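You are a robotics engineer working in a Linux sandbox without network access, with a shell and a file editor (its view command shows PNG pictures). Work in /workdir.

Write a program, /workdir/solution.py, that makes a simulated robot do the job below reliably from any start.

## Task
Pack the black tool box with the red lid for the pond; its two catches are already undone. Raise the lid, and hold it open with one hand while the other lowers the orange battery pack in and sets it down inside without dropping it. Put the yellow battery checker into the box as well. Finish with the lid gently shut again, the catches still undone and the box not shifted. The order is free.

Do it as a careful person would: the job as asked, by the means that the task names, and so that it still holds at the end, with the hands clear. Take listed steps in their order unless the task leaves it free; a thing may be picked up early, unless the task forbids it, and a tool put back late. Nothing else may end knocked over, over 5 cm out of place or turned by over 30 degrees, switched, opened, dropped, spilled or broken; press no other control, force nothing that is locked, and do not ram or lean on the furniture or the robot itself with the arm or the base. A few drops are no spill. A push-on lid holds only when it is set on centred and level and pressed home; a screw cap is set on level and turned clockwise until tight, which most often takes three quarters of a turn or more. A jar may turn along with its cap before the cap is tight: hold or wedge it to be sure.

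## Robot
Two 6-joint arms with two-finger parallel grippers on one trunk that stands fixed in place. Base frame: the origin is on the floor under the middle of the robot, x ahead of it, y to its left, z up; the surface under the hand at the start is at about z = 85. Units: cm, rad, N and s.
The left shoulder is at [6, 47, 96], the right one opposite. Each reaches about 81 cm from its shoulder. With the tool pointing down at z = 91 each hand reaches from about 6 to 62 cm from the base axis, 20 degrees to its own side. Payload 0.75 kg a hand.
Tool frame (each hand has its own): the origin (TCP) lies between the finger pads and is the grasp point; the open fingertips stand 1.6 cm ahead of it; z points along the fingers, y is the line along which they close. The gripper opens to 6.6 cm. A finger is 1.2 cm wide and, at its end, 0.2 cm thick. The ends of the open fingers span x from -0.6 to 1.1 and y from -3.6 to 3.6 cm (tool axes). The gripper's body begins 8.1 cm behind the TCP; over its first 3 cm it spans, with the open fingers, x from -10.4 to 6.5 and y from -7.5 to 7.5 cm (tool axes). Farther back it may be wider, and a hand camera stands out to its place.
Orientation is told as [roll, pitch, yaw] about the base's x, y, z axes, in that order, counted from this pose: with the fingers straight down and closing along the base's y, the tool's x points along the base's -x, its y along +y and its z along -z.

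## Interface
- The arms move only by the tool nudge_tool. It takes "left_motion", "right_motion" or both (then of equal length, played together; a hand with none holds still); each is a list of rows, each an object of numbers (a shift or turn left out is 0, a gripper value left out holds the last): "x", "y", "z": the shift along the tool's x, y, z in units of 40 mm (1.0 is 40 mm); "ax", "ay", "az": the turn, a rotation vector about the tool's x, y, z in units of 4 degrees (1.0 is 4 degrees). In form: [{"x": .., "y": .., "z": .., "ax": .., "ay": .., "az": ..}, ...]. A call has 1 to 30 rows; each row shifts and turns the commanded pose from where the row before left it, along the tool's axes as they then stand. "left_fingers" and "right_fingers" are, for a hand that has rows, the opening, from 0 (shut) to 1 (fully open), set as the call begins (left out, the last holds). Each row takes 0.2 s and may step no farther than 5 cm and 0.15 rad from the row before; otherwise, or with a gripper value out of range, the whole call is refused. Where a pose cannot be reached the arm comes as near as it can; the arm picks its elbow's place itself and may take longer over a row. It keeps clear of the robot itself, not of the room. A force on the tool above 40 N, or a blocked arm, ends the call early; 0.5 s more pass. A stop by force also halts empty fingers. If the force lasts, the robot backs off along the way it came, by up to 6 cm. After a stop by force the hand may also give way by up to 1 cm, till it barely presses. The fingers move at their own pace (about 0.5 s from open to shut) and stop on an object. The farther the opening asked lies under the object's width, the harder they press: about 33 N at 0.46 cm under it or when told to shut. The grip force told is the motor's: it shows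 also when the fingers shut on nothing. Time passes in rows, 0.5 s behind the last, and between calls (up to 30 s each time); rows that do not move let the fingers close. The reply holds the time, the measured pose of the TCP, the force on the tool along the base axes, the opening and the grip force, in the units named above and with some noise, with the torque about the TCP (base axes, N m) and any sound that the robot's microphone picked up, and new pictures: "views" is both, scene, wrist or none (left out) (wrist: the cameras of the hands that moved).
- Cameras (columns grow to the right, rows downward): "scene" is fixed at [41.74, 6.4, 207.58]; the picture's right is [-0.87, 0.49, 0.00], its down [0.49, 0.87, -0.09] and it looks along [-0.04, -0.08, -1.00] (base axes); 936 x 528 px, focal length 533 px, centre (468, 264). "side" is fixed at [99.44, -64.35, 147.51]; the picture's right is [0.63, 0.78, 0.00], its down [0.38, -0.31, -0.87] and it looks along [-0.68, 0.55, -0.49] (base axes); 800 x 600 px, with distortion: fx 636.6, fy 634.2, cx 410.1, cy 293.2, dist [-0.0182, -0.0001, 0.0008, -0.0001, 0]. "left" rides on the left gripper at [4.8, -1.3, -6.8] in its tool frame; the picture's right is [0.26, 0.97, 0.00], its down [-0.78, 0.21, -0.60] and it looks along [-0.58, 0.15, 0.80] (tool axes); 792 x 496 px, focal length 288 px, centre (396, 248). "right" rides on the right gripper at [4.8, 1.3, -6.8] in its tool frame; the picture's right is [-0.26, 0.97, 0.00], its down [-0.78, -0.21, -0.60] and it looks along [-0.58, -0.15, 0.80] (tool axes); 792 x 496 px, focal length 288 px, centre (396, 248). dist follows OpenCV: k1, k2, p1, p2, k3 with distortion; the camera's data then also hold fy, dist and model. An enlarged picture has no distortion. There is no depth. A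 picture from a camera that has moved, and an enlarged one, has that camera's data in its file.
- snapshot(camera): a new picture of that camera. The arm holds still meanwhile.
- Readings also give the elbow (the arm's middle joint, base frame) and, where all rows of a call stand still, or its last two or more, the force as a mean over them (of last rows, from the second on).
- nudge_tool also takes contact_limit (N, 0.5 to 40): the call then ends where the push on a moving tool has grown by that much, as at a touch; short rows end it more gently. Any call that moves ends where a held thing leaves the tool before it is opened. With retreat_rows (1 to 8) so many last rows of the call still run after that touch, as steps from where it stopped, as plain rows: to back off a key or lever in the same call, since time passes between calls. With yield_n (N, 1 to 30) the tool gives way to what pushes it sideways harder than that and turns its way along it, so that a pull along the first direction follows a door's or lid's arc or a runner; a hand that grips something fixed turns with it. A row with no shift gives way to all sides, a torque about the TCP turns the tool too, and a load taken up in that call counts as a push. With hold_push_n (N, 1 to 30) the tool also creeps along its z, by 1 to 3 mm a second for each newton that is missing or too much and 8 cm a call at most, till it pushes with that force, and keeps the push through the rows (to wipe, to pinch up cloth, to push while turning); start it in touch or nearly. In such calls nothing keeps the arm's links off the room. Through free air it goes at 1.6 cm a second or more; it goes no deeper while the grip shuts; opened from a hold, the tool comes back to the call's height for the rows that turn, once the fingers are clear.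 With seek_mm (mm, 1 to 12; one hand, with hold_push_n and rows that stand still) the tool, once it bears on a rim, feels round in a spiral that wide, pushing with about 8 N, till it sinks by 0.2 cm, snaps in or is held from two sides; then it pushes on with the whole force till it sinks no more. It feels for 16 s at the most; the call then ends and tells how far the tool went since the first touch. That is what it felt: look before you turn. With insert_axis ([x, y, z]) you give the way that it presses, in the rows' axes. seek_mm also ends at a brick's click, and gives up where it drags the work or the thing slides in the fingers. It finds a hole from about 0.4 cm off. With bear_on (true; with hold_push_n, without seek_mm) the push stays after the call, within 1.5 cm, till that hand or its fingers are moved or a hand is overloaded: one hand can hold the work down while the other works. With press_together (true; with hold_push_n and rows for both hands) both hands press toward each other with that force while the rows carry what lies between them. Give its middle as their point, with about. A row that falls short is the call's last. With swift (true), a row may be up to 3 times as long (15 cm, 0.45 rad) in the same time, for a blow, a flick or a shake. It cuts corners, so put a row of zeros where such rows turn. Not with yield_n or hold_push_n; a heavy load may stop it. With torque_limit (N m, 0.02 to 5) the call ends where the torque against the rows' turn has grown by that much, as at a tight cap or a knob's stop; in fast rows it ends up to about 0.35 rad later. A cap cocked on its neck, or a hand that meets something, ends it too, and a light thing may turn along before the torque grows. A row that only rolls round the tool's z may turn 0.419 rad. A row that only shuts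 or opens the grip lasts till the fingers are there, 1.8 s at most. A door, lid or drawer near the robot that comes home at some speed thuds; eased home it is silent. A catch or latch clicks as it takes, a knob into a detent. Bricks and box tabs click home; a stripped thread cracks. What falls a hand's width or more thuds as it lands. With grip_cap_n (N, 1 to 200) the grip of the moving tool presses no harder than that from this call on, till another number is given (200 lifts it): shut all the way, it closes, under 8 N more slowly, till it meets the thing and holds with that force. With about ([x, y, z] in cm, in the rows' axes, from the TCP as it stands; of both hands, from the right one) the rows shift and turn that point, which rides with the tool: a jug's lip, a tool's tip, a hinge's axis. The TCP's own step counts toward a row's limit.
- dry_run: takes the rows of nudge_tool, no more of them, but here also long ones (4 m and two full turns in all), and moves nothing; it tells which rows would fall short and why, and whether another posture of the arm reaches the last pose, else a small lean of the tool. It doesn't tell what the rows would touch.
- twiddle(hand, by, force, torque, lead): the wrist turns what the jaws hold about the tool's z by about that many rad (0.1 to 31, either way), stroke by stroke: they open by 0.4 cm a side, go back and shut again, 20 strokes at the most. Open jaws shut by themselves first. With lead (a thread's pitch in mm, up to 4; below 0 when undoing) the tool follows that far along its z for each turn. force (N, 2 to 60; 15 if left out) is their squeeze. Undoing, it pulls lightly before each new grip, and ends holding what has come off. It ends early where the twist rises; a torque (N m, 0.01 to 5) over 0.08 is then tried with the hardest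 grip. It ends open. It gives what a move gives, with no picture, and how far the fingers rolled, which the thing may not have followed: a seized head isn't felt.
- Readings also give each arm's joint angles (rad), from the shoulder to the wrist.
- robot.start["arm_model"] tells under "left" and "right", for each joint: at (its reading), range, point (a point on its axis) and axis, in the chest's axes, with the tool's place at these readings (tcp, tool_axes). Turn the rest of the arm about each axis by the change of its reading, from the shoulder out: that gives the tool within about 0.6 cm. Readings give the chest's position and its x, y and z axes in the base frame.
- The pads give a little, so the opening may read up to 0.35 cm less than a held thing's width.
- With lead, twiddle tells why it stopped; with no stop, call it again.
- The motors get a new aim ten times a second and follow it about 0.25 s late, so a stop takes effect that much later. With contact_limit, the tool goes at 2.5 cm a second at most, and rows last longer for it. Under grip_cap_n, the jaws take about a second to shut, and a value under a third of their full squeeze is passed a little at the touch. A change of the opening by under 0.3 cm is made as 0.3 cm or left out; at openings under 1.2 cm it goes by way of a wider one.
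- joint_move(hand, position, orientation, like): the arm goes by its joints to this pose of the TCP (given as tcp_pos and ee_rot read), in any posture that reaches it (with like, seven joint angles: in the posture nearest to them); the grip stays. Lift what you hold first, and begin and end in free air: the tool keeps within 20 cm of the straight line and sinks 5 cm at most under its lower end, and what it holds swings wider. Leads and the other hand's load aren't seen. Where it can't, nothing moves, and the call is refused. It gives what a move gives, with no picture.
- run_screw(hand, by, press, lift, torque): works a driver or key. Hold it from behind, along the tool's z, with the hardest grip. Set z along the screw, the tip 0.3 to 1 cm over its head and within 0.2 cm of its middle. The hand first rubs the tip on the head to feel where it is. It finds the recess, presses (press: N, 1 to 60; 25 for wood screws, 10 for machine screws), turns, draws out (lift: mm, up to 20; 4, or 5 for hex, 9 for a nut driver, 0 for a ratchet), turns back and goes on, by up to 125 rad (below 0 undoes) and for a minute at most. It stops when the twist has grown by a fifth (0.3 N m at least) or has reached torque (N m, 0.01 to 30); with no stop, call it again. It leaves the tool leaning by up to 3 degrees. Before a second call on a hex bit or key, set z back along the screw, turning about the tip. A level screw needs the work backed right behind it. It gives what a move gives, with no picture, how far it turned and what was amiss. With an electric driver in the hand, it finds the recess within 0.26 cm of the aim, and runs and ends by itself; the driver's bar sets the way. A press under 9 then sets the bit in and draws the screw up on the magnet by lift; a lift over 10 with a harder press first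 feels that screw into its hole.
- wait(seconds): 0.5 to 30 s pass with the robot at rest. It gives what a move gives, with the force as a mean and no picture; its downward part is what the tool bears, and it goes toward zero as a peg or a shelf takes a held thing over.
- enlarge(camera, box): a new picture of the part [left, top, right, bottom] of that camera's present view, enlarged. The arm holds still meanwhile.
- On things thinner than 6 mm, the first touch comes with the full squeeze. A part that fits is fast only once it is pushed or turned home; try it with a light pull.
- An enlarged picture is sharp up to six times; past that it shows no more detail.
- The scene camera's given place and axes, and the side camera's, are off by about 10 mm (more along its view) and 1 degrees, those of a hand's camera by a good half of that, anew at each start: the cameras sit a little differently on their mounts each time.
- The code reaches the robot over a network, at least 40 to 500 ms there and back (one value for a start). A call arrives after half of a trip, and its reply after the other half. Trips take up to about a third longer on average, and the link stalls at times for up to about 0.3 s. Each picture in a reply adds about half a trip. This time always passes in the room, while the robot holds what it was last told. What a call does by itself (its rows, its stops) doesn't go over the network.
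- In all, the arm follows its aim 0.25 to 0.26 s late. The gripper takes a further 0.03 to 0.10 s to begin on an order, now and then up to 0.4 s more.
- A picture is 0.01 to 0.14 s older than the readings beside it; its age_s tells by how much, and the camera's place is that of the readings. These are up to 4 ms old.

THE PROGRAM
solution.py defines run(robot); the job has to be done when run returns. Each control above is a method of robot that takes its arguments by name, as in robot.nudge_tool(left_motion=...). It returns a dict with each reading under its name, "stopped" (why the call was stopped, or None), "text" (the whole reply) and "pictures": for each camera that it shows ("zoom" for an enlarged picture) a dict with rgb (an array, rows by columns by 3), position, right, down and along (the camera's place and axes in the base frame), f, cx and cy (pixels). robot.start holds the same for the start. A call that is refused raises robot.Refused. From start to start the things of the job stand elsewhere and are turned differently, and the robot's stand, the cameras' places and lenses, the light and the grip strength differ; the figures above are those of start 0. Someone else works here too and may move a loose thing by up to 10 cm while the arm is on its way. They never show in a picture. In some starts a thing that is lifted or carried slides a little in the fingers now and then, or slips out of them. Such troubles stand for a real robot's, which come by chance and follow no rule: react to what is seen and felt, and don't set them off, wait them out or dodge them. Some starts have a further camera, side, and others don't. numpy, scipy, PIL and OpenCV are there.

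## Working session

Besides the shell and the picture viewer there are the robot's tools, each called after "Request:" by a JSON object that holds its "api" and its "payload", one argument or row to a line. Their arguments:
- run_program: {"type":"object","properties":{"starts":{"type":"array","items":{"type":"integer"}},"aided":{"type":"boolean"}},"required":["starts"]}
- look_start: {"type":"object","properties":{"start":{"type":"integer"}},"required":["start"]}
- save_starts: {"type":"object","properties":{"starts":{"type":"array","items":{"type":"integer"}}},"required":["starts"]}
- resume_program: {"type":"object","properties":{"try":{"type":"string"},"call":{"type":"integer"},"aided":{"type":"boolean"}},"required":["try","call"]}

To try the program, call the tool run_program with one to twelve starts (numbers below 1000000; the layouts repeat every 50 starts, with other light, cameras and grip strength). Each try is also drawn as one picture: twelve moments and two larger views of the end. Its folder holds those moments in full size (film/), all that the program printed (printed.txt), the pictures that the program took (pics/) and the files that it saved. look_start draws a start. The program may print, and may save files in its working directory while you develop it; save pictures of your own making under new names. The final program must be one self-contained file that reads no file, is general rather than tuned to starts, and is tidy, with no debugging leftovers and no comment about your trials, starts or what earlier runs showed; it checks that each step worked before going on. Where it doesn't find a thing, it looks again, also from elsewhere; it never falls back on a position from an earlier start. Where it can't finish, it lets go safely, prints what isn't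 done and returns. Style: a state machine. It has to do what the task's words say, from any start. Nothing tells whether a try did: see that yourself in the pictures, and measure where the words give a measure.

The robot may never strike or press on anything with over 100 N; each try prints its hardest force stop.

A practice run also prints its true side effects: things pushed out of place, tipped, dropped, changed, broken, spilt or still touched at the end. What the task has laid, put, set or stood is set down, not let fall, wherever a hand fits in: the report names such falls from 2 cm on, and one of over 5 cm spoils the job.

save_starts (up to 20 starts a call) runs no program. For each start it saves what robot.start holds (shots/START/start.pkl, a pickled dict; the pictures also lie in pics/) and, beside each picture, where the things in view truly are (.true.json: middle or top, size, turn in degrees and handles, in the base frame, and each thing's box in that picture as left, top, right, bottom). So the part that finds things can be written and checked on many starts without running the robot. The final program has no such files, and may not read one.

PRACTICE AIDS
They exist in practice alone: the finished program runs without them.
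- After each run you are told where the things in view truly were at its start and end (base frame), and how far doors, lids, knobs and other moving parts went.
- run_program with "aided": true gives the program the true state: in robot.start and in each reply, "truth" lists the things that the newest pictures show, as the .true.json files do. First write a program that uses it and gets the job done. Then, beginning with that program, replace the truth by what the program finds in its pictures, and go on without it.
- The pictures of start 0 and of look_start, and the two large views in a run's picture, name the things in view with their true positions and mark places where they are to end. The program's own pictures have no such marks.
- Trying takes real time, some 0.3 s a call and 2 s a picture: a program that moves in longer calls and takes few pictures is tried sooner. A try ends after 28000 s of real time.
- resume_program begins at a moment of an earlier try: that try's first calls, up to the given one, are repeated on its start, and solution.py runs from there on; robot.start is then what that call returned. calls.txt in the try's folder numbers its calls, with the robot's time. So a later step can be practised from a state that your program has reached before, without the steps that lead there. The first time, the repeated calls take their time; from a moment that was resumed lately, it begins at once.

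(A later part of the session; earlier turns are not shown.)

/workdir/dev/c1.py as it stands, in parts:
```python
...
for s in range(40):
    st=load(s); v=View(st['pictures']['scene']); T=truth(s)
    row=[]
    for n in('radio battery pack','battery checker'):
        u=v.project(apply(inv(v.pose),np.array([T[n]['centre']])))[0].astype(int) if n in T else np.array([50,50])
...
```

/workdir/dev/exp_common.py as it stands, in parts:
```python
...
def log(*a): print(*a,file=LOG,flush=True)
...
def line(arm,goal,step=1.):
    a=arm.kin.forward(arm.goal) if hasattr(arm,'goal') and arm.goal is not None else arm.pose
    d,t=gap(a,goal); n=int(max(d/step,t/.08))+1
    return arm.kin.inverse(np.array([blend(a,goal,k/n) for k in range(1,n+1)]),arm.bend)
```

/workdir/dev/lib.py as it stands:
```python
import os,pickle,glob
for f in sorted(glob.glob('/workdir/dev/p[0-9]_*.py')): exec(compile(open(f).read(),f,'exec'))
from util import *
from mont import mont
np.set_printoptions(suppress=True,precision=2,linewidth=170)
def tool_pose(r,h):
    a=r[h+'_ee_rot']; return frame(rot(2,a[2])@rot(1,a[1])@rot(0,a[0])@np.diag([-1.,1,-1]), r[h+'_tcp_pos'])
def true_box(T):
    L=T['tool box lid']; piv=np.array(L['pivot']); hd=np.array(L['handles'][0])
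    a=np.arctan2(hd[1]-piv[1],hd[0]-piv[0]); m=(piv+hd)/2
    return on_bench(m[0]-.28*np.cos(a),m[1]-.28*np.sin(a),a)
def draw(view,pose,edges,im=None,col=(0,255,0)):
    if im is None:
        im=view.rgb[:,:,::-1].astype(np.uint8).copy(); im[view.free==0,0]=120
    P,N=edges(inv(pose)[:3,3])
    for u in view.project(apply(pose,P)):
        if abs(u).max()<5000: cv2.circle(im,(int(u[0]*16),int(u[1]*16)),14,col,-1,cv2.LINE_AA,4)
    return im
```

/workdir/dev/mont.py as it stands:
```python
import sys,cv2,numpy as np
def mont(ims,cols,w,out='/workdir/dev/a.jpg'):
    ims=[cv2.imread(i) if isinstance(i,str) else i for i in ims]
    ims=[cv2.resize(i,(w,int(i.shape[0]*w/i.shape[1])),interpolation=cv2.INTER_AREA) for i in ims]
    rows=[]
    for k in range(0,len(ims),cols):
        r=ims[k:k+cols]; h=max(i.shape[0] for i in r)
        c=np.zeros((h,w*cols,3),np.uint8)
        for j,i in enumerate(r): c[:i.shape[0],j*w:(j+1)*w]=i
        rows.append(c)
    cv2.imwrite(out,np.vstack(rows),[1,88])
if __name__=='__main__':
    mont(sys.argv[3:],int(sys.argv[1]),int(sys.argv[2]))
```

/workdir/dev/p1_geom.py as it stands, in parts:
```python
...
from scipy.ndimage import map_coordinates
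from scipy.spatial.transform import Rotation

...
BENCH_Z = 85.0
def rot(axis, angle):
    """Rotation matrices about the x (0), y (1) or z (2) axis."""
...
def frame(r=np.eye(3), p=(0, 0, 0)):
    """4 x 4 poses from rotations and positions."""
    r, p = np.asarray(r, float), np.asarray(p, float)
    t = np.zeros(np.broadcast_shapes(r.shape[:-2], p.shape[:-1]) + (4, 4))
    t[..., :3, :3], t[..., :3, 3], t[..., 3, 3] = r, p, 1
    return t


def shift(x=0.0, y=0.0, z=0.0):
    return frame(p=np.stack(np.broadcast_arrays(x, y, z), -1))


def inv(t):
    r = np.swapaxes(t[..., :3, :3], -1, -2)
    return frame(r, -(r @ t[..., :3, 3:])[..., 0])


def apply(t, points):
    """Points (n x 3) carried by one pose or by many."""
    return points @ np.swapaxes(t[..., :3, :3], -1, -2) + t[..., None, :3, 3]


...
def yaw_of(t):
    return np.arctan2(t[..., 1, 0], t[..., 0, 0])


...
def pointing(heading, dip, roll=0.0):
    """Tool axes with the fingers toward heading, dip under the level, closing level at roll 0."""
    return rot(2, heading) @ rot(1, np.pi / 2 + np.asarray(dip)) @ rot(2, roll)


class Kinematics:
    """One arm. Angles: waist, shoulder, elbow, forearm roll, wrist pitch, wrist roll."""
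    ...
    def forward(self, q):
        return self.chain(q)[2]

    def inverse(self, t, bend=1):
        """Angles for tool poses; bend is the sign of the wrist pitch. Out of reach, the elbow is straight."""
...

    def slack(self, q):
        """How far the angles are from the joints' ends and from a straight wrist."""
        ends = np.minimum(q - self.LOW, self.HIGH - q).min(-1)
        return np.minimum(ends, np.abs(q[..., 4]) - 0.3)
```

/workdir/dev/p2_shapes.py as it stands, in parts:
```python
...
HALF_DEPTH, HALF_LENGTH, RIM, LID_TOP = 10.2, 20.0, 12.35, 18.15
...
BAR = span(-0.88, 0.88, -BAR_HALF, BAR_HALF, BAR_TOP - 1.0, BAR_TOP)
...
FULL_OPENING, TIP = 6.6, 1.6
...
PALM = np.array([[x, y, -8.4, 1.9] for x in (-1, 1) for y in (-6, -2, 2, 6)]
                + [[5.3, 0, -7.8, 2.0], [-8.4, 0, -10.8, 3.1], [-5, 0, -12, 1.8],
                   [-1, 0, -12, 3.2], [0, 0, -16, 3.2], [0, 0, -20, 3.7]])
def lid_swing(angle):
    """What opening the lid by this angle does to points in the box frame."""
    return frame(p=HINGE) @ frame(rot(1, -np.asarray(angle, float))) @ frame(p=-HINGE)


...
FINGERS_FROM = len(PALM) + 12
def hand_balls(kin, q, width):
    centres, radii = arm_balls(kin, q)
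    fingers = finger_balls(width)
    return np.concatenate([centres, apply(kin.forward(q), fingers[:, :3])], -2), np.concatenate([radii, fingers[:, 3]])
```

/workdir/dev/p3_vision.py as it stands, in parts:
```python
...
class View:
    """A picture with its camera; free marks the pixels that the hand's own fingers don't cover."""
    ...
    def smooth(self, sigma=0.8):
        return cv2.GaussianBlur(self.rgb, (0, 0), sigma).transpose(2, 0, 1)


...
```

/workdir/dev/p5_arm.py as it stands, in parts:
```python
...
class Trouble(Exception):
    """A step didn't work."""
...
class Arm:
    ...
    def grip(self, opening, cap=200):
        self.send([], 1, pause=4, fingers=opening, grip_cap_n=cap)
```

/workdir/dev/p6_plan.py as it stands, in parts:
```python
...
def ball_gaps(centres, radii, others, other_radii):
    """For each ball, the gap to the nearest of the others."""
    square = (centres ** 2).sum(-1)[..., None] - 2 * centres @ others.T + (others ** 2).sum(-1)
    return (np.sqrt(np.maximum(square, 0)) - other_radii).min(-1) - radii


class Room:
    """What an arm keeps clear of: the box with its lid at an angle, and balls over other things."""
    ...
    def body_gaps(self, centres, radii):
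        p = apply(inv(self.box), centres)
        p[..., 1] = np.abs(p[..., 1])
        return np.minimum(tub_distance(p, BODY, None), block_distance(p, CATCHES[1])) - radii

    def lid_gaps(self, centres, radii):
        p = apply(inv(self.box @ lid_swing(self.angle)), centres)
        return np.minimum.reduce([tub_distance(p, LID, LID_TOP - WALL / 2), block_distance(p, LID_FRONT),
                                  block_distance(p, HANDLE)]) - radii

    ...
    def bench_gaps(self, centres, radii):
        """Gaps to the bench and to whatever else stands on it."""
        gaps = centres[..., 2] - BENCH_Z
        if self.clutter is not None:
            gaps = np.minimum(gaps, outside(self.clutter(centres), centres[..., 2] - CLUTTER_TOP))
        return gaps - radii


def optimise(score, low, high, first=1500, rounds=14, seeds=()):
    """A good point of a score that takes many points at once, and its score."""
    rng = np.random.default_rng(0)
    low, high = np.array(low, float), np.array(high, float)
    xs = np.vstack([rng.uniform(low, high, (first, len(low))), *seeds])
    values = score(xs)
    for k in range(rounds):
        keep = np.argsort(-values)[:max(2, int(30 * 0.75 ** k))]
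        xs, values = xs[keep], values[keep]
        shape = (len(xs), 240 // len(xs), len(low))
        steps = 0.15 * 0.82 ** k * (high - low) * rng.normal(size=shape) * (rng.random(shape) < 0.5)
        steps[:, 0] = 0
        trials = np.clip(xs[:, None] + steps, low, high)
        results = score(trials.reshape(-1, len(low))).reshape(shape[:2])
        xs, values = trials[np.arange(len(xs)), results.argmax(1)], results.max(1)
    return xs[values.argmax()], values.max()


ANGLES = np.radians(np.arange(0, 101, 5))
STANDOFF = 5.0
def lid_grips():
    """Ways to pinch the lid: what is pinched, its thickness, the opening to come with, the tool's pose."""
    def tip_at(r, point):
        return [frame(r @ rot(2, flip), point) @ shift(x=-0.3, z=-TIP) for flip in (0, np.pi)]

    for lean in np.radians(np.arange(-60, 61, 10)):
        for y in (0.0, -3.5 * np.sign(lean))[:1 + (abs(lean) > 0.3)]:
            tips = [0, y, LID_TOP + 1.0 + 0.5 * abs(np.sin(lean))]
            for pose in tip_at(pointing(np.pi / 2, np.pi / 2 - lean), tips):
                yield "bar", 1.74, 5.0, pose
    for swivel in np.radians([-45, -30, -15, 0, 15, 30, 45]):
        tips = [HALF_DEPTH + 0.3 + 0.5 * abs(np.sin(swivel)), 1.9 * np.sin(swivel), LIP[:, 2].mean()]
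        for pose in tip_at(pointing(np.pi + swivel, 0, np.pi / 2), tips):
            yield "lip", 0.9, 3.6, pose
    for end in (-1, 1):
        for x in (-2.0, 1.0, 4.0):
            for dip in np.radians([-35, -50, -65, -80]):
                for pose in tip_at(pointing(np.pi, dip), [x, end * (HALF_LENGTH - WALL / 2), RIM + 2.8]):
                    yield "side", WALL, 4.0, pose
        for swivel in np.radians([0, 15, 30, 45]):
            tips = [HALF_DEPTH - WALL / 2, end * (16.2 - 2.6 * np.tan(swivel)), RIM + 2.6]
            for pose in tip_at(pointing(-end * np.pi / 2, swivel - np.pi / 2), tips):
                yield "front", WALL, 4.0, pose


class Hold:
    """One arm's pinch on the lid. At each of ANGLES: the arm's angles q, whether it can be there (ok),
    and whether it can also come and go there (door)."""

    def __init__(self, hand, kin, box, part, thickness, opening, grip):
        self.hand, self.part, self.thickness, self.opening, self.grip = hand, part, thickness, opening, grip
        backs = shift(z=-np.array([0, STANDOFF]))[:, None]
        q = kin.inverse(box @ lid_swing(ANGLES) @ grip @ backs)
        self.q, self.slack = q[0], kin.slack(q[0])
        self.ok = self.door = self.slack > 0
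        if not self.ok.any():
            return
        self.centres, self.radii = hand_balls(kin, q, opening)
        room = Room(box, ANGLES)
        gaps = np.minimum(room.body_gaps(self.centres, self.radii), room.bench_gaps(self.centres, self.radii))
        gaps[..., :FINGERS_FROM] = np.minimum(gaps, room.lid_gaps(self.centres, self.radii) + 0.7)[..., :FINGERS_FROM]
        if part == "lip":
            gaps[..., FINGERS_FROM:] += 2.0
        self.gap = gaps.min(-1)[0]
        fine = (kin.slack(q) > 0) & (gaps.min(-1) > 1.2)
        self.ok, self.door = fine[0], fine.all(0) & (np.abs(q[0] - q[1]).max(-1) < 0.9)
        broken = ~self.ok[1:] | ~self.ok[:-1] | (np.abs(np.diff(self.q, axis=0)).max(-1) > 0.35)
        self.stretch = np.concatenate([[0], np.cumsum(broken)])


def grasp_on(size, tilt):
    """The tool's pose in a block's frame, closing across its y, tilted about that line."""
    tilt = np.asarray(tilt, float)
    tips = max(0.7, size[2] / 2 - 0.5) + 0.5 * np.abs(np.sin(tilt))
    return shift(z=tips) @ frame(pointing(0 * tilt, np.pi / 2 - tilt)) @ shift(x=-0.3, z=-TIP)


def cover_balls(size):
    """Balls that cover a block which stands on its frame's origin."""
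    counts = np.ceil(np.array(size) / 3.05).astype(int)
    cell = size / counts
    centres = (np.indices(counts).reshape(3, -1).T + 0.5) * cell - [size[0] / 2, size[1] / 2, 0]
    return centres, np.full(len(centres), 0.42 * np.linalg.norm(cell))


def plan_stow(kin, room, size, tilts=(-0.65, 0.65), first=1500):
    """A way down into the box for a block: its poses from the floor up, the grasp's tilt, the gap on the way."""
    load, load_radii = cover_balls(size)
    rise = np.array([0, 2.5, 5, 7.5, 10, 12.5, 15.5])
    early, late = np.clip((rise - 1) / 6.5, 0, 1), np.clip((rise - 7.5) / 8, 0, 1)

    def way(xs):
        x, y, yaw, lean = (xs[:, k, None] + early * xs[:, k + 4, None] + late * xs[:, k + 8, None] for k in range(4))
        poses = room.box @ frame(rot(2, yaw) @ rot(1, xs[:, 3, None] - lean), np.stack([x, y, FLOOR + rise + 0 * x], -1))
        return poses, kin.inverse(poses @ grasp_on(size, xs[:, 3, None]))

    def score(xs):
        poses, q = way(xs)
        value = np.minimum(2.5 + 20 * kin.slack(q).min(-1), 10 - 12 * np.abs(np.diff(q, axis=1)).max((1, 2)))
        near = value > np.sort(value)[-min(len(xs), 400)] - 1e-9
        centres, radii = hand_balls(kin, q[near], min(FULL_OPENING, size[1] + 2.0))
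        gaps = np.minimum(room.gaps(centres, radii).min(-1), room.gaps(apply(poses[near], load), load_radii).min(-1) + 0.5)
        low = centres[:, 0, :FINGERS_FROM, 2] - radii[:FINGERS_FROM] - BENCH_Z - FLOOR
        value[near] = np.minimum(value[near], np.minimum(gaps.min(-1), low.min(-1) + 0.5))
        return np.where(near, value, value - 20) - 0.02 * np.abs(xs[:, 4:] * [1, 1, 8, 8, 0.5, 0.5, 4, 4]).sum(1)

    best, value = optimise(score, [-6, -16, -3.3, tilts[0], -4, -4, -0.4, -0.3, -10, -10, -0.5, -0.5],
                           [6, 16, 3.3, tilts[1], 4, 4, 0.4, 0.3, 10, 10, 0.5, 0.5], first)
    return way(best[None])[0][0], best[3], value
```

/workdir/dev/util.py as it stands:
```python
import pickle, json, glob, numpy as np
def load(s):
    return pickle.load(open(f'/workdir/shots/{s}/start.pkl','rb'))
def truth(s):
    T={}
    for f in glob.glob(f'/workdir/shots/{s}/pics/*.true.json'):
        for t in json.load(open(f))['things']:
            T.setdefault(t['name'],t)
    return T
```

View /workdir/dev/a.jpg

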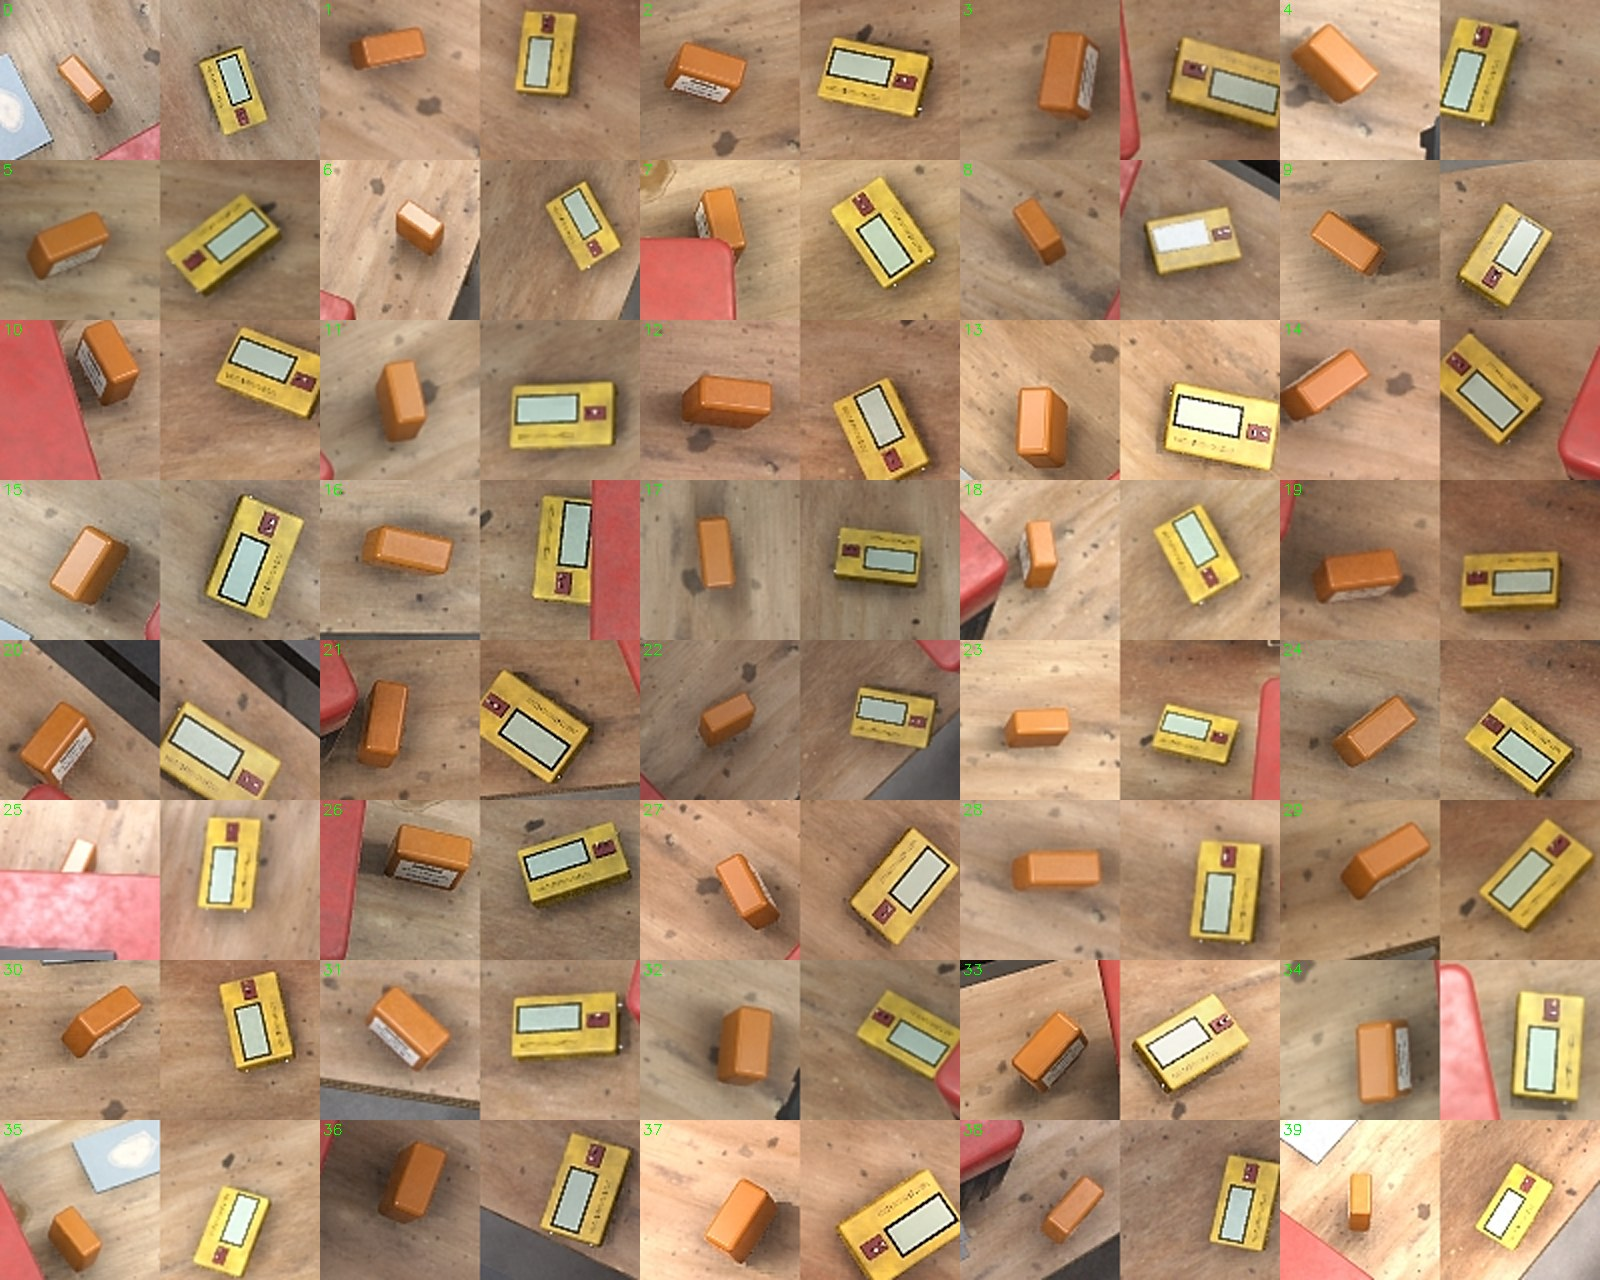

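```bash
cd /workdir/dev; python3 - <<'EOF'
s=open('p6_plan.py').read()
s=s.replace('''    for lean in np.radians(np.arange(-60, 61, 10)):
        for y in (0.0, -3.5 * np.sign(lean))[:1 + (abs(lean) > 0.3)]:
            tips = [0, y, LID_TOP + 1.0 + 0.5 * abs(np.sin(lean))]
            for pose in tip_at(pointing(np.pi / 2, np.pi / 2 - lean), tips):
                yield "bar", 1.74, 5.0, pose
    for swivel in np.radians([-45, -30, -15, 0, 15, 30, 45]):''','''    for lean in np.radians(np.arange(-60, 61, 10)):
        for cock in np.radians([-22, -11, 0, 11, 22]):
            r = rot(1, cock) @ pointing(np.pi / 2, np.pi / 2 - lean)
            middle = np.array([0, -3.5 * np.sin(lean), BAR[:, 2].mean()])
            for pose in tip_at(r, middle + 1.2 * r[:, 2]):
                yield "bar", 1.74, 5.0, pose
    for swivel in np.radians([-42, -30, -15, 0, 15, 30, 42]):''')
a=s.index('class Hold:'); b=s.index('def grasp_on')
s=s[:a]+'''class Hold:
    """One arm's pinch on the lid. At each of ANGLES: the arm's angles q, whether it can be there (ok),
    whether it can also come and go there (door), and how near its limits it is (strain)."""

    def __init__(self, hand, kin, box, part, thickness, opening, grip):
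        self.hand, self.part, self.thickness, self.opening, self.grip = hand, part, thickness, opening, grip
        q = kin.inverse(box @ lid_swing(ANGLES) @ grip @ shift(z=-np.array([0, STANDOFF]))[:, None])
        self.q, slack, self.worth = q[0], kin.slack(q), 0
        if slack[0].max() < 0:
            return
        self.centres, self.radii = hand_balls(kin, q, opening)
        room = Room(box, ANGLES)
        gaps = np.minimum(room.body_gaps(self.centres, self.radii), room.bench_gaps(self.centres, self.radii))
        gaps[..., :FINGERS_FROM] = np.minimum(gaps, room.lid_gaps(self.centres, self.radii) + 0.8)[..., :FINGERS_FROM]
        if part == "lip":
            gaps[..., FINGERS_FROM:] += 4.0
        gaps, pace = gaps.min(-1), np.abs(np.gradient(self.q, axis=0)).max(-1)
        fine = (slack > 0) & (gaps > 1.2) & (pace < 0.3)
        self.ok, self.door = fine[0], fine.all(0) & (np.abs(q[0] - q[1]).max(-1) < 0.9)
        cock = abs(grip[2, 1]) if part == "bar" else 0
        self.strain = (np.clip(1 - slack[0] / 0.15, 0, 1) + np.clip(1 - (gaps[0] - 1.2) / 1.5, 0, 1)
                       + np.clip(pace / 0.15 - 1, 0, 1) + 3 * cock)
        first = np.cumsum(np.diff(self.ok, prepend=False))
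        for stretch in np.unique(first[self.door]):
            within = first == stretch
            self.worth = max(self.worth, (1 - 0.15 * self.strain)[within].sum() + 8 * (self.door & within)[0])


class LidWays:
    """The ways to move the lid, as a graph. A state is a hold at one of ANGLES, or the shut lid with no hand on it."""

    GRASP_COST = {"bar": 1.0, "lip": 1.2, "side": 1.0, "front": 1.2}

    def __init__(self, arms, box):
        groups = {}
        for hand, arm in arms.items():
            for hold in (Hold(hand, arm.kin, box, *grip) for grip in lid_grips()):
                if hold.worth:
                    groups.setdefault((hand, hold.part, hold.grip[1, 3] > 0), []).append(hold)
        self.holds = [hold for group in groups.values() for hold in sorted(group, key=lambda h: -h.worth)[:6]]
        n = len(ANGLES)
        self.shut = n * len(self.holds)
        self.edges = []
        for i, a in enumerate(self.holds):
            for k in np.flatnonzero(a.ok[1:] & a.ok[:-1]):
                self.edges.append((i * n + k, i * n + k + 1, 0.01 + 0.03 * a.strain[k:k + 2].sum()))
            if a.door[0]:
                self.edges.append((self.shut, i * n, self.GRASP_COST[a.part] / 2 + 0.2 * a.strain[0]))
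            for j, b in enumerate(self.holds[:i]):
                for k in np.flatnonzero(a.door & b.door) if a.hand != b.hand else ():
                    gap = ball_gaps(a.centres[:, k], a.radii, b.centres[:, k].reshape(-1, 3), np.tile(b.radii, 2)).min()
                    if gap > 2:
                        cost = (self.GRASP_COST[a.part] + self.GRASP_COST[b.part]) / 2
                        self.edges.append((i * n + k, j * n + k, cost + 0.3 * (a.strain[k] + b.strain[k]) + 2 / gap))

    def parts(self, state):
        """A state's hold and the number of its angle."""
        return (None, 0) if state == self.shut else (self.holds[state // len(ANGLES)], state % len(ANGLES))

    def costs_from(self, state, busy=None):
        """The cost of getting to each state, and each one's forerunner, with the hand busy left out."""
        edges = [e for e in self.edges if not any(s != self.shut and self.parts(s)[0].hand == busy for s in e[:2])]
        a, b, cost = np.array(edges).reshape(-1, 3).T
        graph = csr_matrix((cost, (a.astype(int), b.astype(int))), (self.shut + 1,) * 2)
        return dijkstra(graph, False, state, return_predecessors=True)

    def way(self, start, goal, busy=None):
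        costs, before = self.costs_from(goal, busy)
        if not np.isfinite(costs[start]):
            raise Trouble("no way to move the lid")
        states = [start]
        while states[-1] != goal:
            states.append(before[states[-1]])
        return states


'''+s[b:]
s+='''

def plan_route(kin, room, start, goal, width, load=None, margin=4.0):
    """Joint angles that lead from start to goal well clear of the room; near the ends less will do."""
    s = np.linspace(0, 1, 29)[:, None]
    bumps = np.sin(np.pi * s * [1, 2, 3]) / [1, 1.6, 3]

    def way(xs):
        return start + s * (goal - start) + bumps @ xs.reshape(-1, 3, 6)

    def gaps_at(q):
        centres, radii = hand_balls(kin, q, width)
        tool = kin.forward(q)
        if load is not None:
            centres, radii = np.concatenate([centres, apply(tool, load[0])], -2), np.concatenate([radii, load[1]])
        own = np.linalg.norm(centres - kin.shoulder + [0, 0, 4], axis=-1) - radii - 8
        own[..., len(PALM):FINGERS_FROM] = np.inf
        gaps = [np.minimum(room.gaps(centres, radii), own).min(-1), room.bench_gaps(centres, radii).min(-1) + 1.5]
        return np.stack(gaps, -1), tool[..., :3, 3]

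    end_gaps, end_places = gaps_at(np.array([start, goal]))
    least_slack = min(0, kin.slack(start), kin.slack(goal)) - 0.02

    def lack(xs):
        q = way(xs)
        gaps, places = gaps_at(q)
        steps = np.linalg.norm(np.diff(places, axis=1), axis=-1) + 8 * np.abs(np.diff(q, axis=1)).max(-1)
        gone = np.concatenate([np.zeros((len(xs), 1)), np.cumsum(steps, 1)], 1)[..., None]
        wanted = np.minimum(margin, np.minimum(end_gaps[0] + 0.12 * gone, end_gaps[1] + 0.12 * (gone[:, -1:] - gone)) - 0.3)
        short = np.maximum((wanted - gaps).max(-1), 30 * (least_slack - kin.slack(q))).clip(0)
        return short.max(1), short.mean(1), gone[:, -1, 0], gaps[..., 0].min(1)

    def score(xs):
        worst, mean, length, _ = lack(xs)
        return -worst - mean - 0.01 * length

    best = np.zeros(18)
    if lack(best[None])[0][0] > 0:
        reach = np.tile([0.6, 0.8, 0.8, 1.0, 0.8, 0.8], 3)
        seeds = np.random.default_rng(0).normal(size=(150, 18)) * reach * np.repeat([0.4, 0.1, 0.0], 6)
        best, _ = optimise(score, -reach, reach, 30, 9, [seeds], 100)
    worst, _, _, least = lack(best[None])
    if worst[0] > 0.5 and least[0] < min(1.5, end_gaps[:, 0].min() - 0.5):
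        raise Trouble("no clear way for the arm")
    return way(best)[0]


def plan_looks(arm, room, point, near, far, count):
    """Postures, unlike each other, from which the hand's camera sees a point well."""
    rng = np.random.default_rng(0)
    n = 3000
    ray = np.column_stack([rng.uniform(-0.35, 0.35, n), rng.uniform(-0.55, -0.35, n), np.ones(n)])
    seen = apply(arm.mount, ray / np.linalg.norm(ray, axis=1)[:, None] * rng.uniform(near, far, (n, 1)))
    r = pointing(rng.uniform(-np.pi, np.pi, n), rng.uniform(0.3, np.pi / 2, n), rng.uniform(-np.pi, np.pi, n))
    q = arm.kin.inverse(frame(r, point - (r @ seen[..., None])[..., 0]))
    q = q[(arm.kin.slack(q) > 0.1) & (np.abs(q[:, 3]) < 1.6) & (np.abs(q[:, 5]) < 2.3)]
    centres, radii = hand_balls(arm.kin, q, FULL_OPENING)
    q = q[np.minimum(room.gaps(centres, radii), room.bench_gaps(centres, radii)).min(-1) > 7]
    chosen = []
    while len(q) and len(chosen) < count:
        unlike = np.min([np.linalg.norm(q - c, axis=1) for c in chosen], 0) if chosen else -np.abs(q - arm.q).max(1)
        chosen.append(q[unlike.argmax()])
    return chosen


def plan_picks(kin, room, pose, size, tilts):
    """For each tilt, the best turn of the block's frame (it is the same turned end for end) and its gap."""
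    rolls = np.radians([0, -8, 8, -16, 16])
    turns = frame(rot(2, np.array([0, np.pi]))[:, None] @ rot(0, rolls)).reshape(-1, 4, 4)
    middle = shift(z=size[2] / 2)
    turns = middle @ turns @ inv(middle)
    tools = pose @ turns @ grasp_on(size, tilts)[:, None]
    q = kin.inverse(shift(z=np.array([0, 4, 8]))[:, None, None] @ tools)
    centres, radii = hand_balls(kin, q, FULL_OPENING)
    low = centres[0, ..., :FINGERS_FROM, 2] - radii[:FINGERS_FROM] - pose[2, 3]
    gaps = room.gaps(centres, radii)
    if pose[2, 3] > BENCH_Z + RIM:
        gaps[..., FINGERS_FROM:] += 2.5
    value = np.minimum.reduce([gaps.min((0, 3)), low.min(-1) + 1.0, 2.5 + 20 * kin.slack(q).min(0),
                               10 - 10 * np.abs(np.diff(q, axis=0)).max((0, 3))]).clip(max=3.5)
    value += 0.1 * (room.bench_gaps(centres, radii)[..., :FINGERS_FROM].min((0, 3)).clip(-6, 2) - 2)
    value -= 3 * np.abs(np.tile(rolls, 2))
    return turns[value.argmax(1)], value.max(1)
'''
s=s.replace('def optimise(score, low, high, first=1500, rounds=14, seeds=()):','def optimise(score, low, high, first=1500, rounds=14, seeds=(), batch=240):').replace('240 // len(xs)','batch // len(xs)')
s=s.replace('''def plan_stow(kin, room, size, tilts=(-0.65, 0.65), first=1500):
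    """A way down into the box for a block: its poses from the floor up, the grasp's tilt, the gap on the way."""''','''TILTS = np.linspace(-0.7, 0.7, 15)


def plan_stow(kin, room, size, tilts=TILTS, worth=np.full(len(TILTS), 9.0)):
    """A way down into the box for a block: its poses from the floor up, the grasp's tilt, the gap on the way.
    worth tells how well the block can be picked up at each of the tilts."""''')
s=s.replace('''        near = value >''','''        value = np.minimum(value, np.interp(xs[:, 3], tilts, worth) + 0.5)
        near = value >''')
s=s.replace('''        return np.where(near, value, value - 20) - 0.02''','''        value -= 0.01 * np.linalg.norm(poses[:, 0, :3, 3] - kin.shoulder, axis=1) - 0.5
        return np.where(near, value, value - 20) - 0.02''')
s=s.replace("[6, 16, 3.3, tilts[1], 4, 4, 0.4, 0.3, 10, 10, 0.5, 0.5], first)","[6, 16, 3.3, tilts[-1], 4, 4, 0.4, 0.3, 10, 10, 0.5, 0.5])")
open('p6_plan.py','w').write(s)
s=open('p1_geom.py').read()
s=s.replace("from scipy.spatial.transform","from scipy.sparse import csr_matrix\nfrom scipy.sparse.csgraph import dijkstra\nfrom scipy.spatial.transform")
open('p1_geom.py','w').write(s)
EOF
cat > an7.py <<'EOF'
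from lib import *
import sys,time,types
def show(W,way):
    o=[];last=None
    for s in way:
        h,k=W.parts(s)
        if h is not last: o.append([h,k,k]); last=h
        elif o: o[-1][2]=k
    return ' '.join(f'{h.hand[0]}.{h.part}{a*5}-{b*5}' for h,a,b in o if h)
for s in map(int,sys.argv[1:]):
    st=load(s);B=true_box(truth(s)); o=f'{s} {np.degrees(yaw_of(B)):.0f}'
    t0=time.time()
    arms={h:types.SimpleNamespace(kin=Kinematics(st,h)) for h in('left','right')}
    W=LidWays(arms,B); o+=f' n{len(W.holds)} {time.time()-t0:.1f}s'
    c,_=W.costs_from(W.shut)
    for h in('left','right'):
        for k in (17,20):
            S=[i*21+k for i,x in enumerate(W.holds) if x.hand==h]; g=S[np.argmin(c[S])] if S else None
            o+=f' | {c[g]:.1f} '+show(W,W.way(W.shut,g)) if S and np.isfinite(c[g]) else ' | -'
    print(o,flush=True)
EOF
export OMP_NUM_THREADS=1; (python3 an7.py 0 2 4 5 7 8 9 10 13 > /tmp/a1 &  python3 an7.py 17 18 21 25 28 30 34 37 > /tmp/a2; wait); cat /tmp/a1 /tmp/a2
```

```text
0 3 n26 0.3s | 2.0 r.bar0-85 l.front85-85 | 2.0 r.bar0-95 l.front95-100 | 0.7 r.bar0-85 | 0.7 r.bar0-100
2 179 n54 0.3s | 2.3 r.lip0-40 l.side40-85 | 2.4 r.lip0-50 l.side50-100 | 2.5 l.lip0-35 r.front35-85 | 2.7 l.lip0-35 r.front35-100
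4 -3 n34 0.3s | 1.7 l.bar0-85 | 1.8 l.bar0-100 | 0.7 r.bar0-85 | 0.8 r.bar0-100
5 -166 n55 0.3s | 2.4 r.lip0-40 l.side40-85 | 2.4 r.lip0-40 l.side40-100 | 1.9 l.bar0-55 r.front55-85 | 2.0 l.bar0-50 r.side50-100
7 164 n54 0.3s | 2.3 r.bar0-35 l.front35-85 | 2.5 r.bar0-35 l.front35-100 | 2.5 l.lip0-40 r.side40-85 | 2.5 l.lip0-40 r.side40-100
8 7 n34 0.3s | 0.7 l.bar0-85 | 0.7 l.bar0-100 | 1.6 r.bar0-85 | 1.8 r.bar0-100
9 -84 n43 0.3s | 2.2 r.lip0-40 l.bar40-85 | 2.2 r.lip0-40 l.bar40-100 | 2.8 l.bar0-35 r.front35-85 | 2.9 l.bar0-40 r.side40-100
10 -179 n54 0.3s | 2.3 r.lip0-40 l.side40-85 | 2.3 r.lip0-40 l.side40-100 | 2.3 l.lip0-40 r.side40-85 | 2.3 l.lip0-40 r.side40-100
13 83 n39 0.2s | - | - | 0.7 r.bar0-85 | 0.7 r.bar0-100
17 -88 n45 0.3s | 2.2 r.lip0-35 l.bar35-85 | 2.2 r.lip0-35 l.bar35-100 | 2.1 l.bar0-40 r.front40-85 | 2.2 l.bar0-40 r.front40-100
18 175 n52 0.3s | 2.3 r.lip0-50 l.side50-85 | 2.5 r.lip0-60 l.side60-100 | 3.3 r.lip0-50 l.side50-65 r.side65-85 | 3.4 r.lip0-50 l.side50-65 r.side65-100
21 -161 n55 0.3s | 2.4 r.lip0-40 l.side40-85 | 2.4 r.lip0-40 l.side40-100 | 2.0 l.bar0-35 r.front35-85 | 2.1 l.bar0-35 r.front35-100
25 100 n43 0.3s | 2.1 r.bar0-40 l.front40-85 | 2.3 r.bar0-100 l.side100-100 | 0.7 r.bar0-85 | 0.8 r.bar0-100
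28 180 n50 0.2s | 2.6 r.lip0-40 l.side40-85 | 3.8 l.lip0-40 r.side40-50 l.side50-100 | 2.6 l.lip0-40 r.side40-85 | 3.8 r.lip0-40 l.side40-50 r.side50-100
30 -170 n54 0.3s | 2.4 r.lip0-40 l.side40-85 | 2.7 r.lip0-45 l.side45-100 | 2.6 l.lip0-35 r.front35-85 | 2.8 l.lip0-35 r.front35-100
34 -10 n34 0.3s | 2.3 l.bar0-85 | 2.3 r.bar0-100 l.lip100-100 | 0.7 r.bar0-85 | 0.7 r.bar0-100
37 15 n38 0.3s | 0.7 l.bar0-85 | 0.7 l.bar0-100 | 0.8 r.bar0-85 | 0.8 r.bar0-100
```

```bash
cd /workdir/dev; cat > an8.py <<'EOF'
from lib import *
import sys,time,types
for s in map(int,sys.argv[1:]):
    st=load(s);B=true_box(truth(s)); K=Kinematics(st,'left')
    res=[]
    for lean in np.radians(np.arange(-70, 71, 10)):
        for cock in np.radians([-30,-22, -11, 0, 11, 22,30]):
          for fl in(0,np.pi):
           for bend in(1,-1):
            r = rot(1, cock) @ pointing(np.pi / 2, np.pi / 2 - lean)
            middle = np.array([0, -3.5 * np.sin(lean), BAR[:, 2].mean()])
            G=frame(r@rot(2,fl),middle+1.2*r[:,2])@shift(x=-.3,z=-TIP)
            q=K.inverse(B@lid_swing(ANGLES[:19])@G,bend); sl=K.slack(q); pace=abs(np.diff(q,axis=0)).max()
            h=Hold('left',K,B,'bar',1,5,G) if bend==1 else None
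            c,rr=hand_balls(K,q,5); g=Room(B,ANGLES[:19]).lid_gaps(c,rr)[:,:FINGERS_FROM].min()
            if g>0.4: res.append((min(sl.min(),.3-pace),round(np.degrees(lean)),round(np.degrees(cock)),round(fl),bend,round(pace,2),round(g,1),q[sl.argmin()],sl.argmin()*5,''.join('d' if d else 'o' if o else '.' for o,d in zip(h.ok,h.door)) if h and hasattr(h,'ok') else ''))
    res.sort(key=lambda x:-x[0]); print(s)
    for r in res[:4]: print('  %.2f'%r[0],*r[1:])
EOF
python3 an8.py 0 9 17 34 4
```

```text
0
  0.09 -40 -30 3 1 0.21 2.7 [-0.98  0.58  0.93 -0.01  0.78  0.74] 0 ddddddddddddddddddddd
  0.05 -40 -22 3 1 0.21 2.8 [-0.95  0.64  0.8  -0.14  0.93  0.76] 0 ddddddddddddddddddddd
  -0.01 -50 0 3 1 0.29 2.0 [-0.82  0.7   0.74 -0.6   1.05  0.83] 0 .dddddddddddddddddddd
  -0.01 -50 -11 3 1 0.31 2.0 [-1.18  0.28  1.46  0.88  0.33  0.14] 45 ddddddddd.ddddddddddd
9
  0.13 60 -30 0 -1 0.17 0.4 [-1.24  0.54  1.16 -2.01 -1.06  1.09] 0 
  0.05 50 -30 0 -1 0.25 1.8 [-1.09  0.08  1.84 -1.4  -0.51 -0.05] 40 
  0.03 50 -22 0 -1 0.27 1.9 [-1.06  0.01  1.94 -1.29 -0.5  -0.18] 50 
  0.01 50 -11 0 -1 0.29 2.0 [-1.21  0.68  0.77 -2.32 -1.33  1.68] 0 
17
  0.11 60 -30 0 -1 0.19 0.4 [-0.94  0.    2.46 -0.52 -1.22 -1.71] 90 
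  0.11 10 -30 0 1 0.19 4.3 [-0.87  0.49  0.96 -0.19  1.17 -0.91] 0 ddddddddddddddddddddd
  0.02 20 -22 0 1 0.28 3.4 [-0.69  0.01  1.77 -0.99  0.49 -0.25] 40 ddddddddddddddddddddd
  0.01 20 -30 0 1 0.29 3.4 [-0.71  0.04  1.78 -1.14  0.46 -0.12] 35 ddddddddddddddddddddd
34
  0.10 -20 -30 3 1 0.2 3.4 [-0.96  0.56  0.86  0.1   1.1   0.86] 0 ddddddddddddddddddddd
  0.04 -60 -30 3 -1 0.26 0.4 [-0.87  0.08  1.87  1.1  -0.42  0.27] 40 
  -0.00 -30 -22 3 1 0.3 2.9 [-1.14  0.12  1.66  1.    0.43  0.19] 40 ddddddddddddddddddddd
  -0.02 -30 -30 3 1 0.32 2.8 [-1.13  0.14  1.66  1.16  0.39  0.06] 35 ddddddd.ddddddddddddd
4
  0.09 -30 -22 3 1 0.21 2.9 [-0.92  0.55  0.89 -0.09  1.07  0.83] 0 ddddddddddddddddddddd
  0.09 -30 -30 3 1 0.21 2.8 [-1.17  0.25  1.49  0.99  0.58  0.14] 30 ddddddddddddddddddddd
  0.02 -20 -30 3 1 0.16 3.4 [-1.01  0.62  0.77  0.2   1.17  0.69] 0 ddddddddddddddddddddd
  0.01 -20 -30 0 -1 0.16 4.5 [-1.    0.59  0.82 -2.94 -1.14  0.69] 0 
```

```bash
cd /workdir/dev; python3 - <<'EOF'
s=open('p6_plan.py').read()
s=s.replace('''np.radians([-22, -11, 0, 11, 22]):''','''np.radians([-30, -22, -11, 0, 11, 22, 30]):''')
s=s.replace('''middle + 1.2 * r[:, 2]):
                yield "bar", 1.74, 5.0, pose''','''middle + (1.2 - 0.55 * abs(cock)) * r[:, 2]):
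                yield "bar", 1.74, 5.0 - 2.2 * abs(cock), pose''')
s=s.replace('''def __init__(self, hand, kin, box, part, thickness, opening, grip):
        self.hand, self.part, self.thickness, self.opening, self.grip = hand, part, thickness, opening, grip
        q = kin.inverse(box @ lid_swing(ANGLES) @ grip @ shift(z=-np.array([0, STANDOFF]))[:, None])''','''def __init__(self, hand, kin, box, bend, part, thickness, opening, grip):
        self.hand, self.bend, self.part = hand, bend, part
        self.thickness, self.opening, self.grip = thickness, opening, grip
        q = kin.inverse(box @ lid_swing(ANGLES) @ grip @ shift(z=-np.array([0, STANDOFF]))[:, None], bend)''')
s=s.replace('+ 3 * cock)','+ 1.5 * cock + 0.4 * (bend < 0))')
s=s.replace('(Hold(hand, arm.kin, box, *grip) for grip in lid_grips())','(Hold(hand, arm.kin, box, bend, *grip) for grip in lid_grips() for bend in (1, -1))')
s=s.replace('''    least_slack = min(0, kin.slack(start), kin.slack(goal)) - 0.02
''','''    slack = kin.slack if start[4] * goal[4] > 0 else kin.leeway
    least_slack = min(0, slack(start), slack(goal)) - 0.02
''').replace('least_slack - kin.slack(q)','least_slack - slack(q)')
open('p6_plan.py','w').write(s)
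s=open('p1_geom.py').read()
a=s.index('    def slack(self, q):')
s=s[:a]+'''    def leeway(self, q):
        """How far the angles are from the joints' ends."""
        return np.minimum(q - self.LOW, self.HIGH - q).min(-1)

    def slack(self, q):
        """How far the angles are from the joints' ends and from a straight wrist."""
        return np.minimum(self.leeway(q), np.abs(q[..., 4]) - 0.3)


'''
open('p1_geom.py','w').write(s)
EOF
sed -i "s/f'{h.hand\[0\]}.{h.part}{a\*5}/f'{h.hand[0]}{\"+-\"[h.bend<0]}{h.part}{a*5}/" an7.py
export OMP_NUM_THREADS=1; (python3 an7.py 0 2 4 5 7 8 9 10 13 > /tmp/a1 &  python3 an7.py 17 18 21 25 28 30 34 37 > /tmp/a2; wait); cat /tmp/a1 /tmp/a2
```

```text
0 3 n29 0.6s | 1.6 l+bar0-85 | 1.7 l+bar0-100 | 0.7 r+bar0-85 | 0.7 r+bar0-100
2 179 n58 0.6s | 2.3 r+lip0-40 l+side40-85 | 2.4 r+lip0-50 l+side50-100 | 2.5 l+lip0-35 r+front35-85 | 2.7 l+lip0-35 r+front35-100
4 -3 n38 0.7s | 1.3 l+bar0-85 | 1.4 l+bar0-100 | 0.7 r+bar0-85 | 0.8 r+bar0-100
5 -166 n56 0.7s | 2.2 l+bar0-85 | 2.4 r+lip0-40 l+side40-100 | 2.3 l+lip0-50 r+side50-85 | 2.4 l+lip0-50 r+side50-100
7 164 n56 0.6s | 2.4 r+lip0-40 l+front40-85 | 2.6 r+lip0-40 l+front40-100 | 2.5 l+lip0-40 r+side40-85 | 2.5 l+lip0-40 r+side40-100
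8 7 n38 0.7s | 0.7 l+bar0-85 | 0.7 l+bar0-100 | 1.3 r+bar0-85 | 1.4 r+bar0-100
9 -84 n46 0.7s | 2.0 l-bar0-85 | 2.1 l-bar0-100 | 2.9 l-bar0-35 r+front35-85 | 3.0 l-bar0-40 r+side40-100
10 -179 n56 0.6s | 2.3 r+lip0-40 l+side40-85 | 2.3 r+lip0-40 l+side40-100 | 2.3 l+lip0-40 r+side40-85 | 2.3 l+lip0-40 r+side40-100
13 83 n42 0.5s | - | - | 0.7 r+bar0-85 | 0.7 r+bar0-100
17 -88 n48 0.6s | 1.6 l+bar0-85 | 1.7 l+bar0-100 | 2.7 l+bar0-60 r+side60-85 | 2.9 l+bar0-35 r+front35-100
18 175 n66 0.6s | 2.3 r+lip0-50 l+side50-85 | 2.5 r+lip0-60 l+side60-100 | 3.4 r+lip0-50 l+side50-55 r+side55-85 | 3.5 r+lip0-50 l+side50-50 r+side50-100
21 -161 n56 0.6s | 2.4 r+lip0-40 l+side40-85 | 2.4 r+lip0-40 l+side40-100 | 2.5 l+lip0-35 r+front35-85 | 2.6 l+lip0-35 r+front35-100
25 100 n50 0.5s | 2.1 r+bar0-40 l+front40-85 | 2.3 r+bar0-100 l+side100-100 | 0.7 r+bar0-85 | 0.8 r+bar0-100
28 180 n60 0.5s | 2.6 r+lip0-40 l+side40-85 | 3.8 l+lip0-40 r+side40-50 l+side50-100 | 2.6 l+lip0-40 r+side40-85 | 3.8 r+lip0-40 l+side40-50 r+side50-100
30 -170 n56 0.5s | 2.4 r+lip0-40 l+side40-85 | 2.7 r+lip0-45 l+side45-100 | 2.6 l+lip0-35 r+front35-85 | 2.8 l+lip0-35 r+front35-100
34 -10 n38 0.7s | 1.6 l+bar0-85 | 1.7 l+bar0-100 | 0.7 r+bar0-85 | 0.7 r+bar0-100
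37 15 n44 0.7s | 0.7 l+bar0-85 | 0.7 l+bar0-100 | 0.8 r+bar0-85 | 0.8 r+bar0-100
```

```bash
cd /workdir/dev; cat > c2.py <<'EOF'
from lib import *
W=900
im=np.full((900,900,3),255,np.uint8)
def put(p,col):
    p=p.reshape(-1,3)+8.; u=np.log(p[:,0]/p[:,1]); v=np.log(p[:,1]/p[:,2])
    for a,b in zip(u,v): cv2.circle(im,(int(200+a*500),int(750-b*400)),1,col,-1)
rng=np.random.default_rng(0)
for s in range(40):
    st=load(s); v=View(st['pictures']['scene']); T=truth(s); r,g,b=v.smooth(); rgb=np.dstack([r,g,b])
    p=rgb[rng.integers(0,500,1500),rng.integers(0,900,1500)]; p=p[(p[:,0]>p[:,2]*1.15)&(p[:,1]>p[:,2]*1.05)]
    w=np.median(np.log((p+8)/(p[:,1:2]+8)),0)
    if s%5==0: print(s,w,np.median(p,0))
    put(p[:300],(150,150,150))
    for n,col,sz in(('radio battery pack',(0,100,255),6),('battery checker',(0,180,180),12)):
        import json
        J=[t for t in json.load(open(glob.glob(f'/workdir/shots/{s}/pics/*scene.true.json')[0]))['things'] if t['name']==n]
        if not J: continue
        l,t,rr,bb=J[0]['box']; cx,cy=(l+rr)//2,(t+bb)//2
        put(rgb[cy-sz:cy+sz:sz//3,cx-sz:cx+sz:sz//3],col)
for k in np.arange(-.4,1.5,.2): cv2.line(im,(int(200+k*500),0),(int(200+k*500),900),(220,220,220)); cv2.putText(im,'%.1f'%k,(int(200+k*500),890),0,.4,(0,0,0))
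for k in np.arange(-.2,1.9,.2): cv2.line(im,(0,int(750-k*400)),(900,int(750-k*400)),(220,220,220)); cv2.putText(im,'%.1f'%k,(0,int(750-k*400)),0,.4,(0,0,0))
cv2.imwrite('a.jpg',im)
EOF
python3 c2.py
```

```text
0 [ 0.11  0.   -0.13] [190.23 169.38 144.16]
5 [ 0.14  0.   -0.21] [161.19 129.52 101.07]
10 [ 0.17  0.   -0.17] [189.4  154.77 126.  ]
15 [ 0.09  0.   -0.14] [182.1  163.21 138.72]
20 [ 0.18  0.   -0.18] [163.41 124.39 100.34]
25 [ 0.13  0.   -0.13] [222.47 191.9  166.47]
30 [ 0.18  0.   -0.2 ] [185.85 147.18 116.12]
35 [ 0.12  0.   -0.17] [218.21 186.3  153.33]
```

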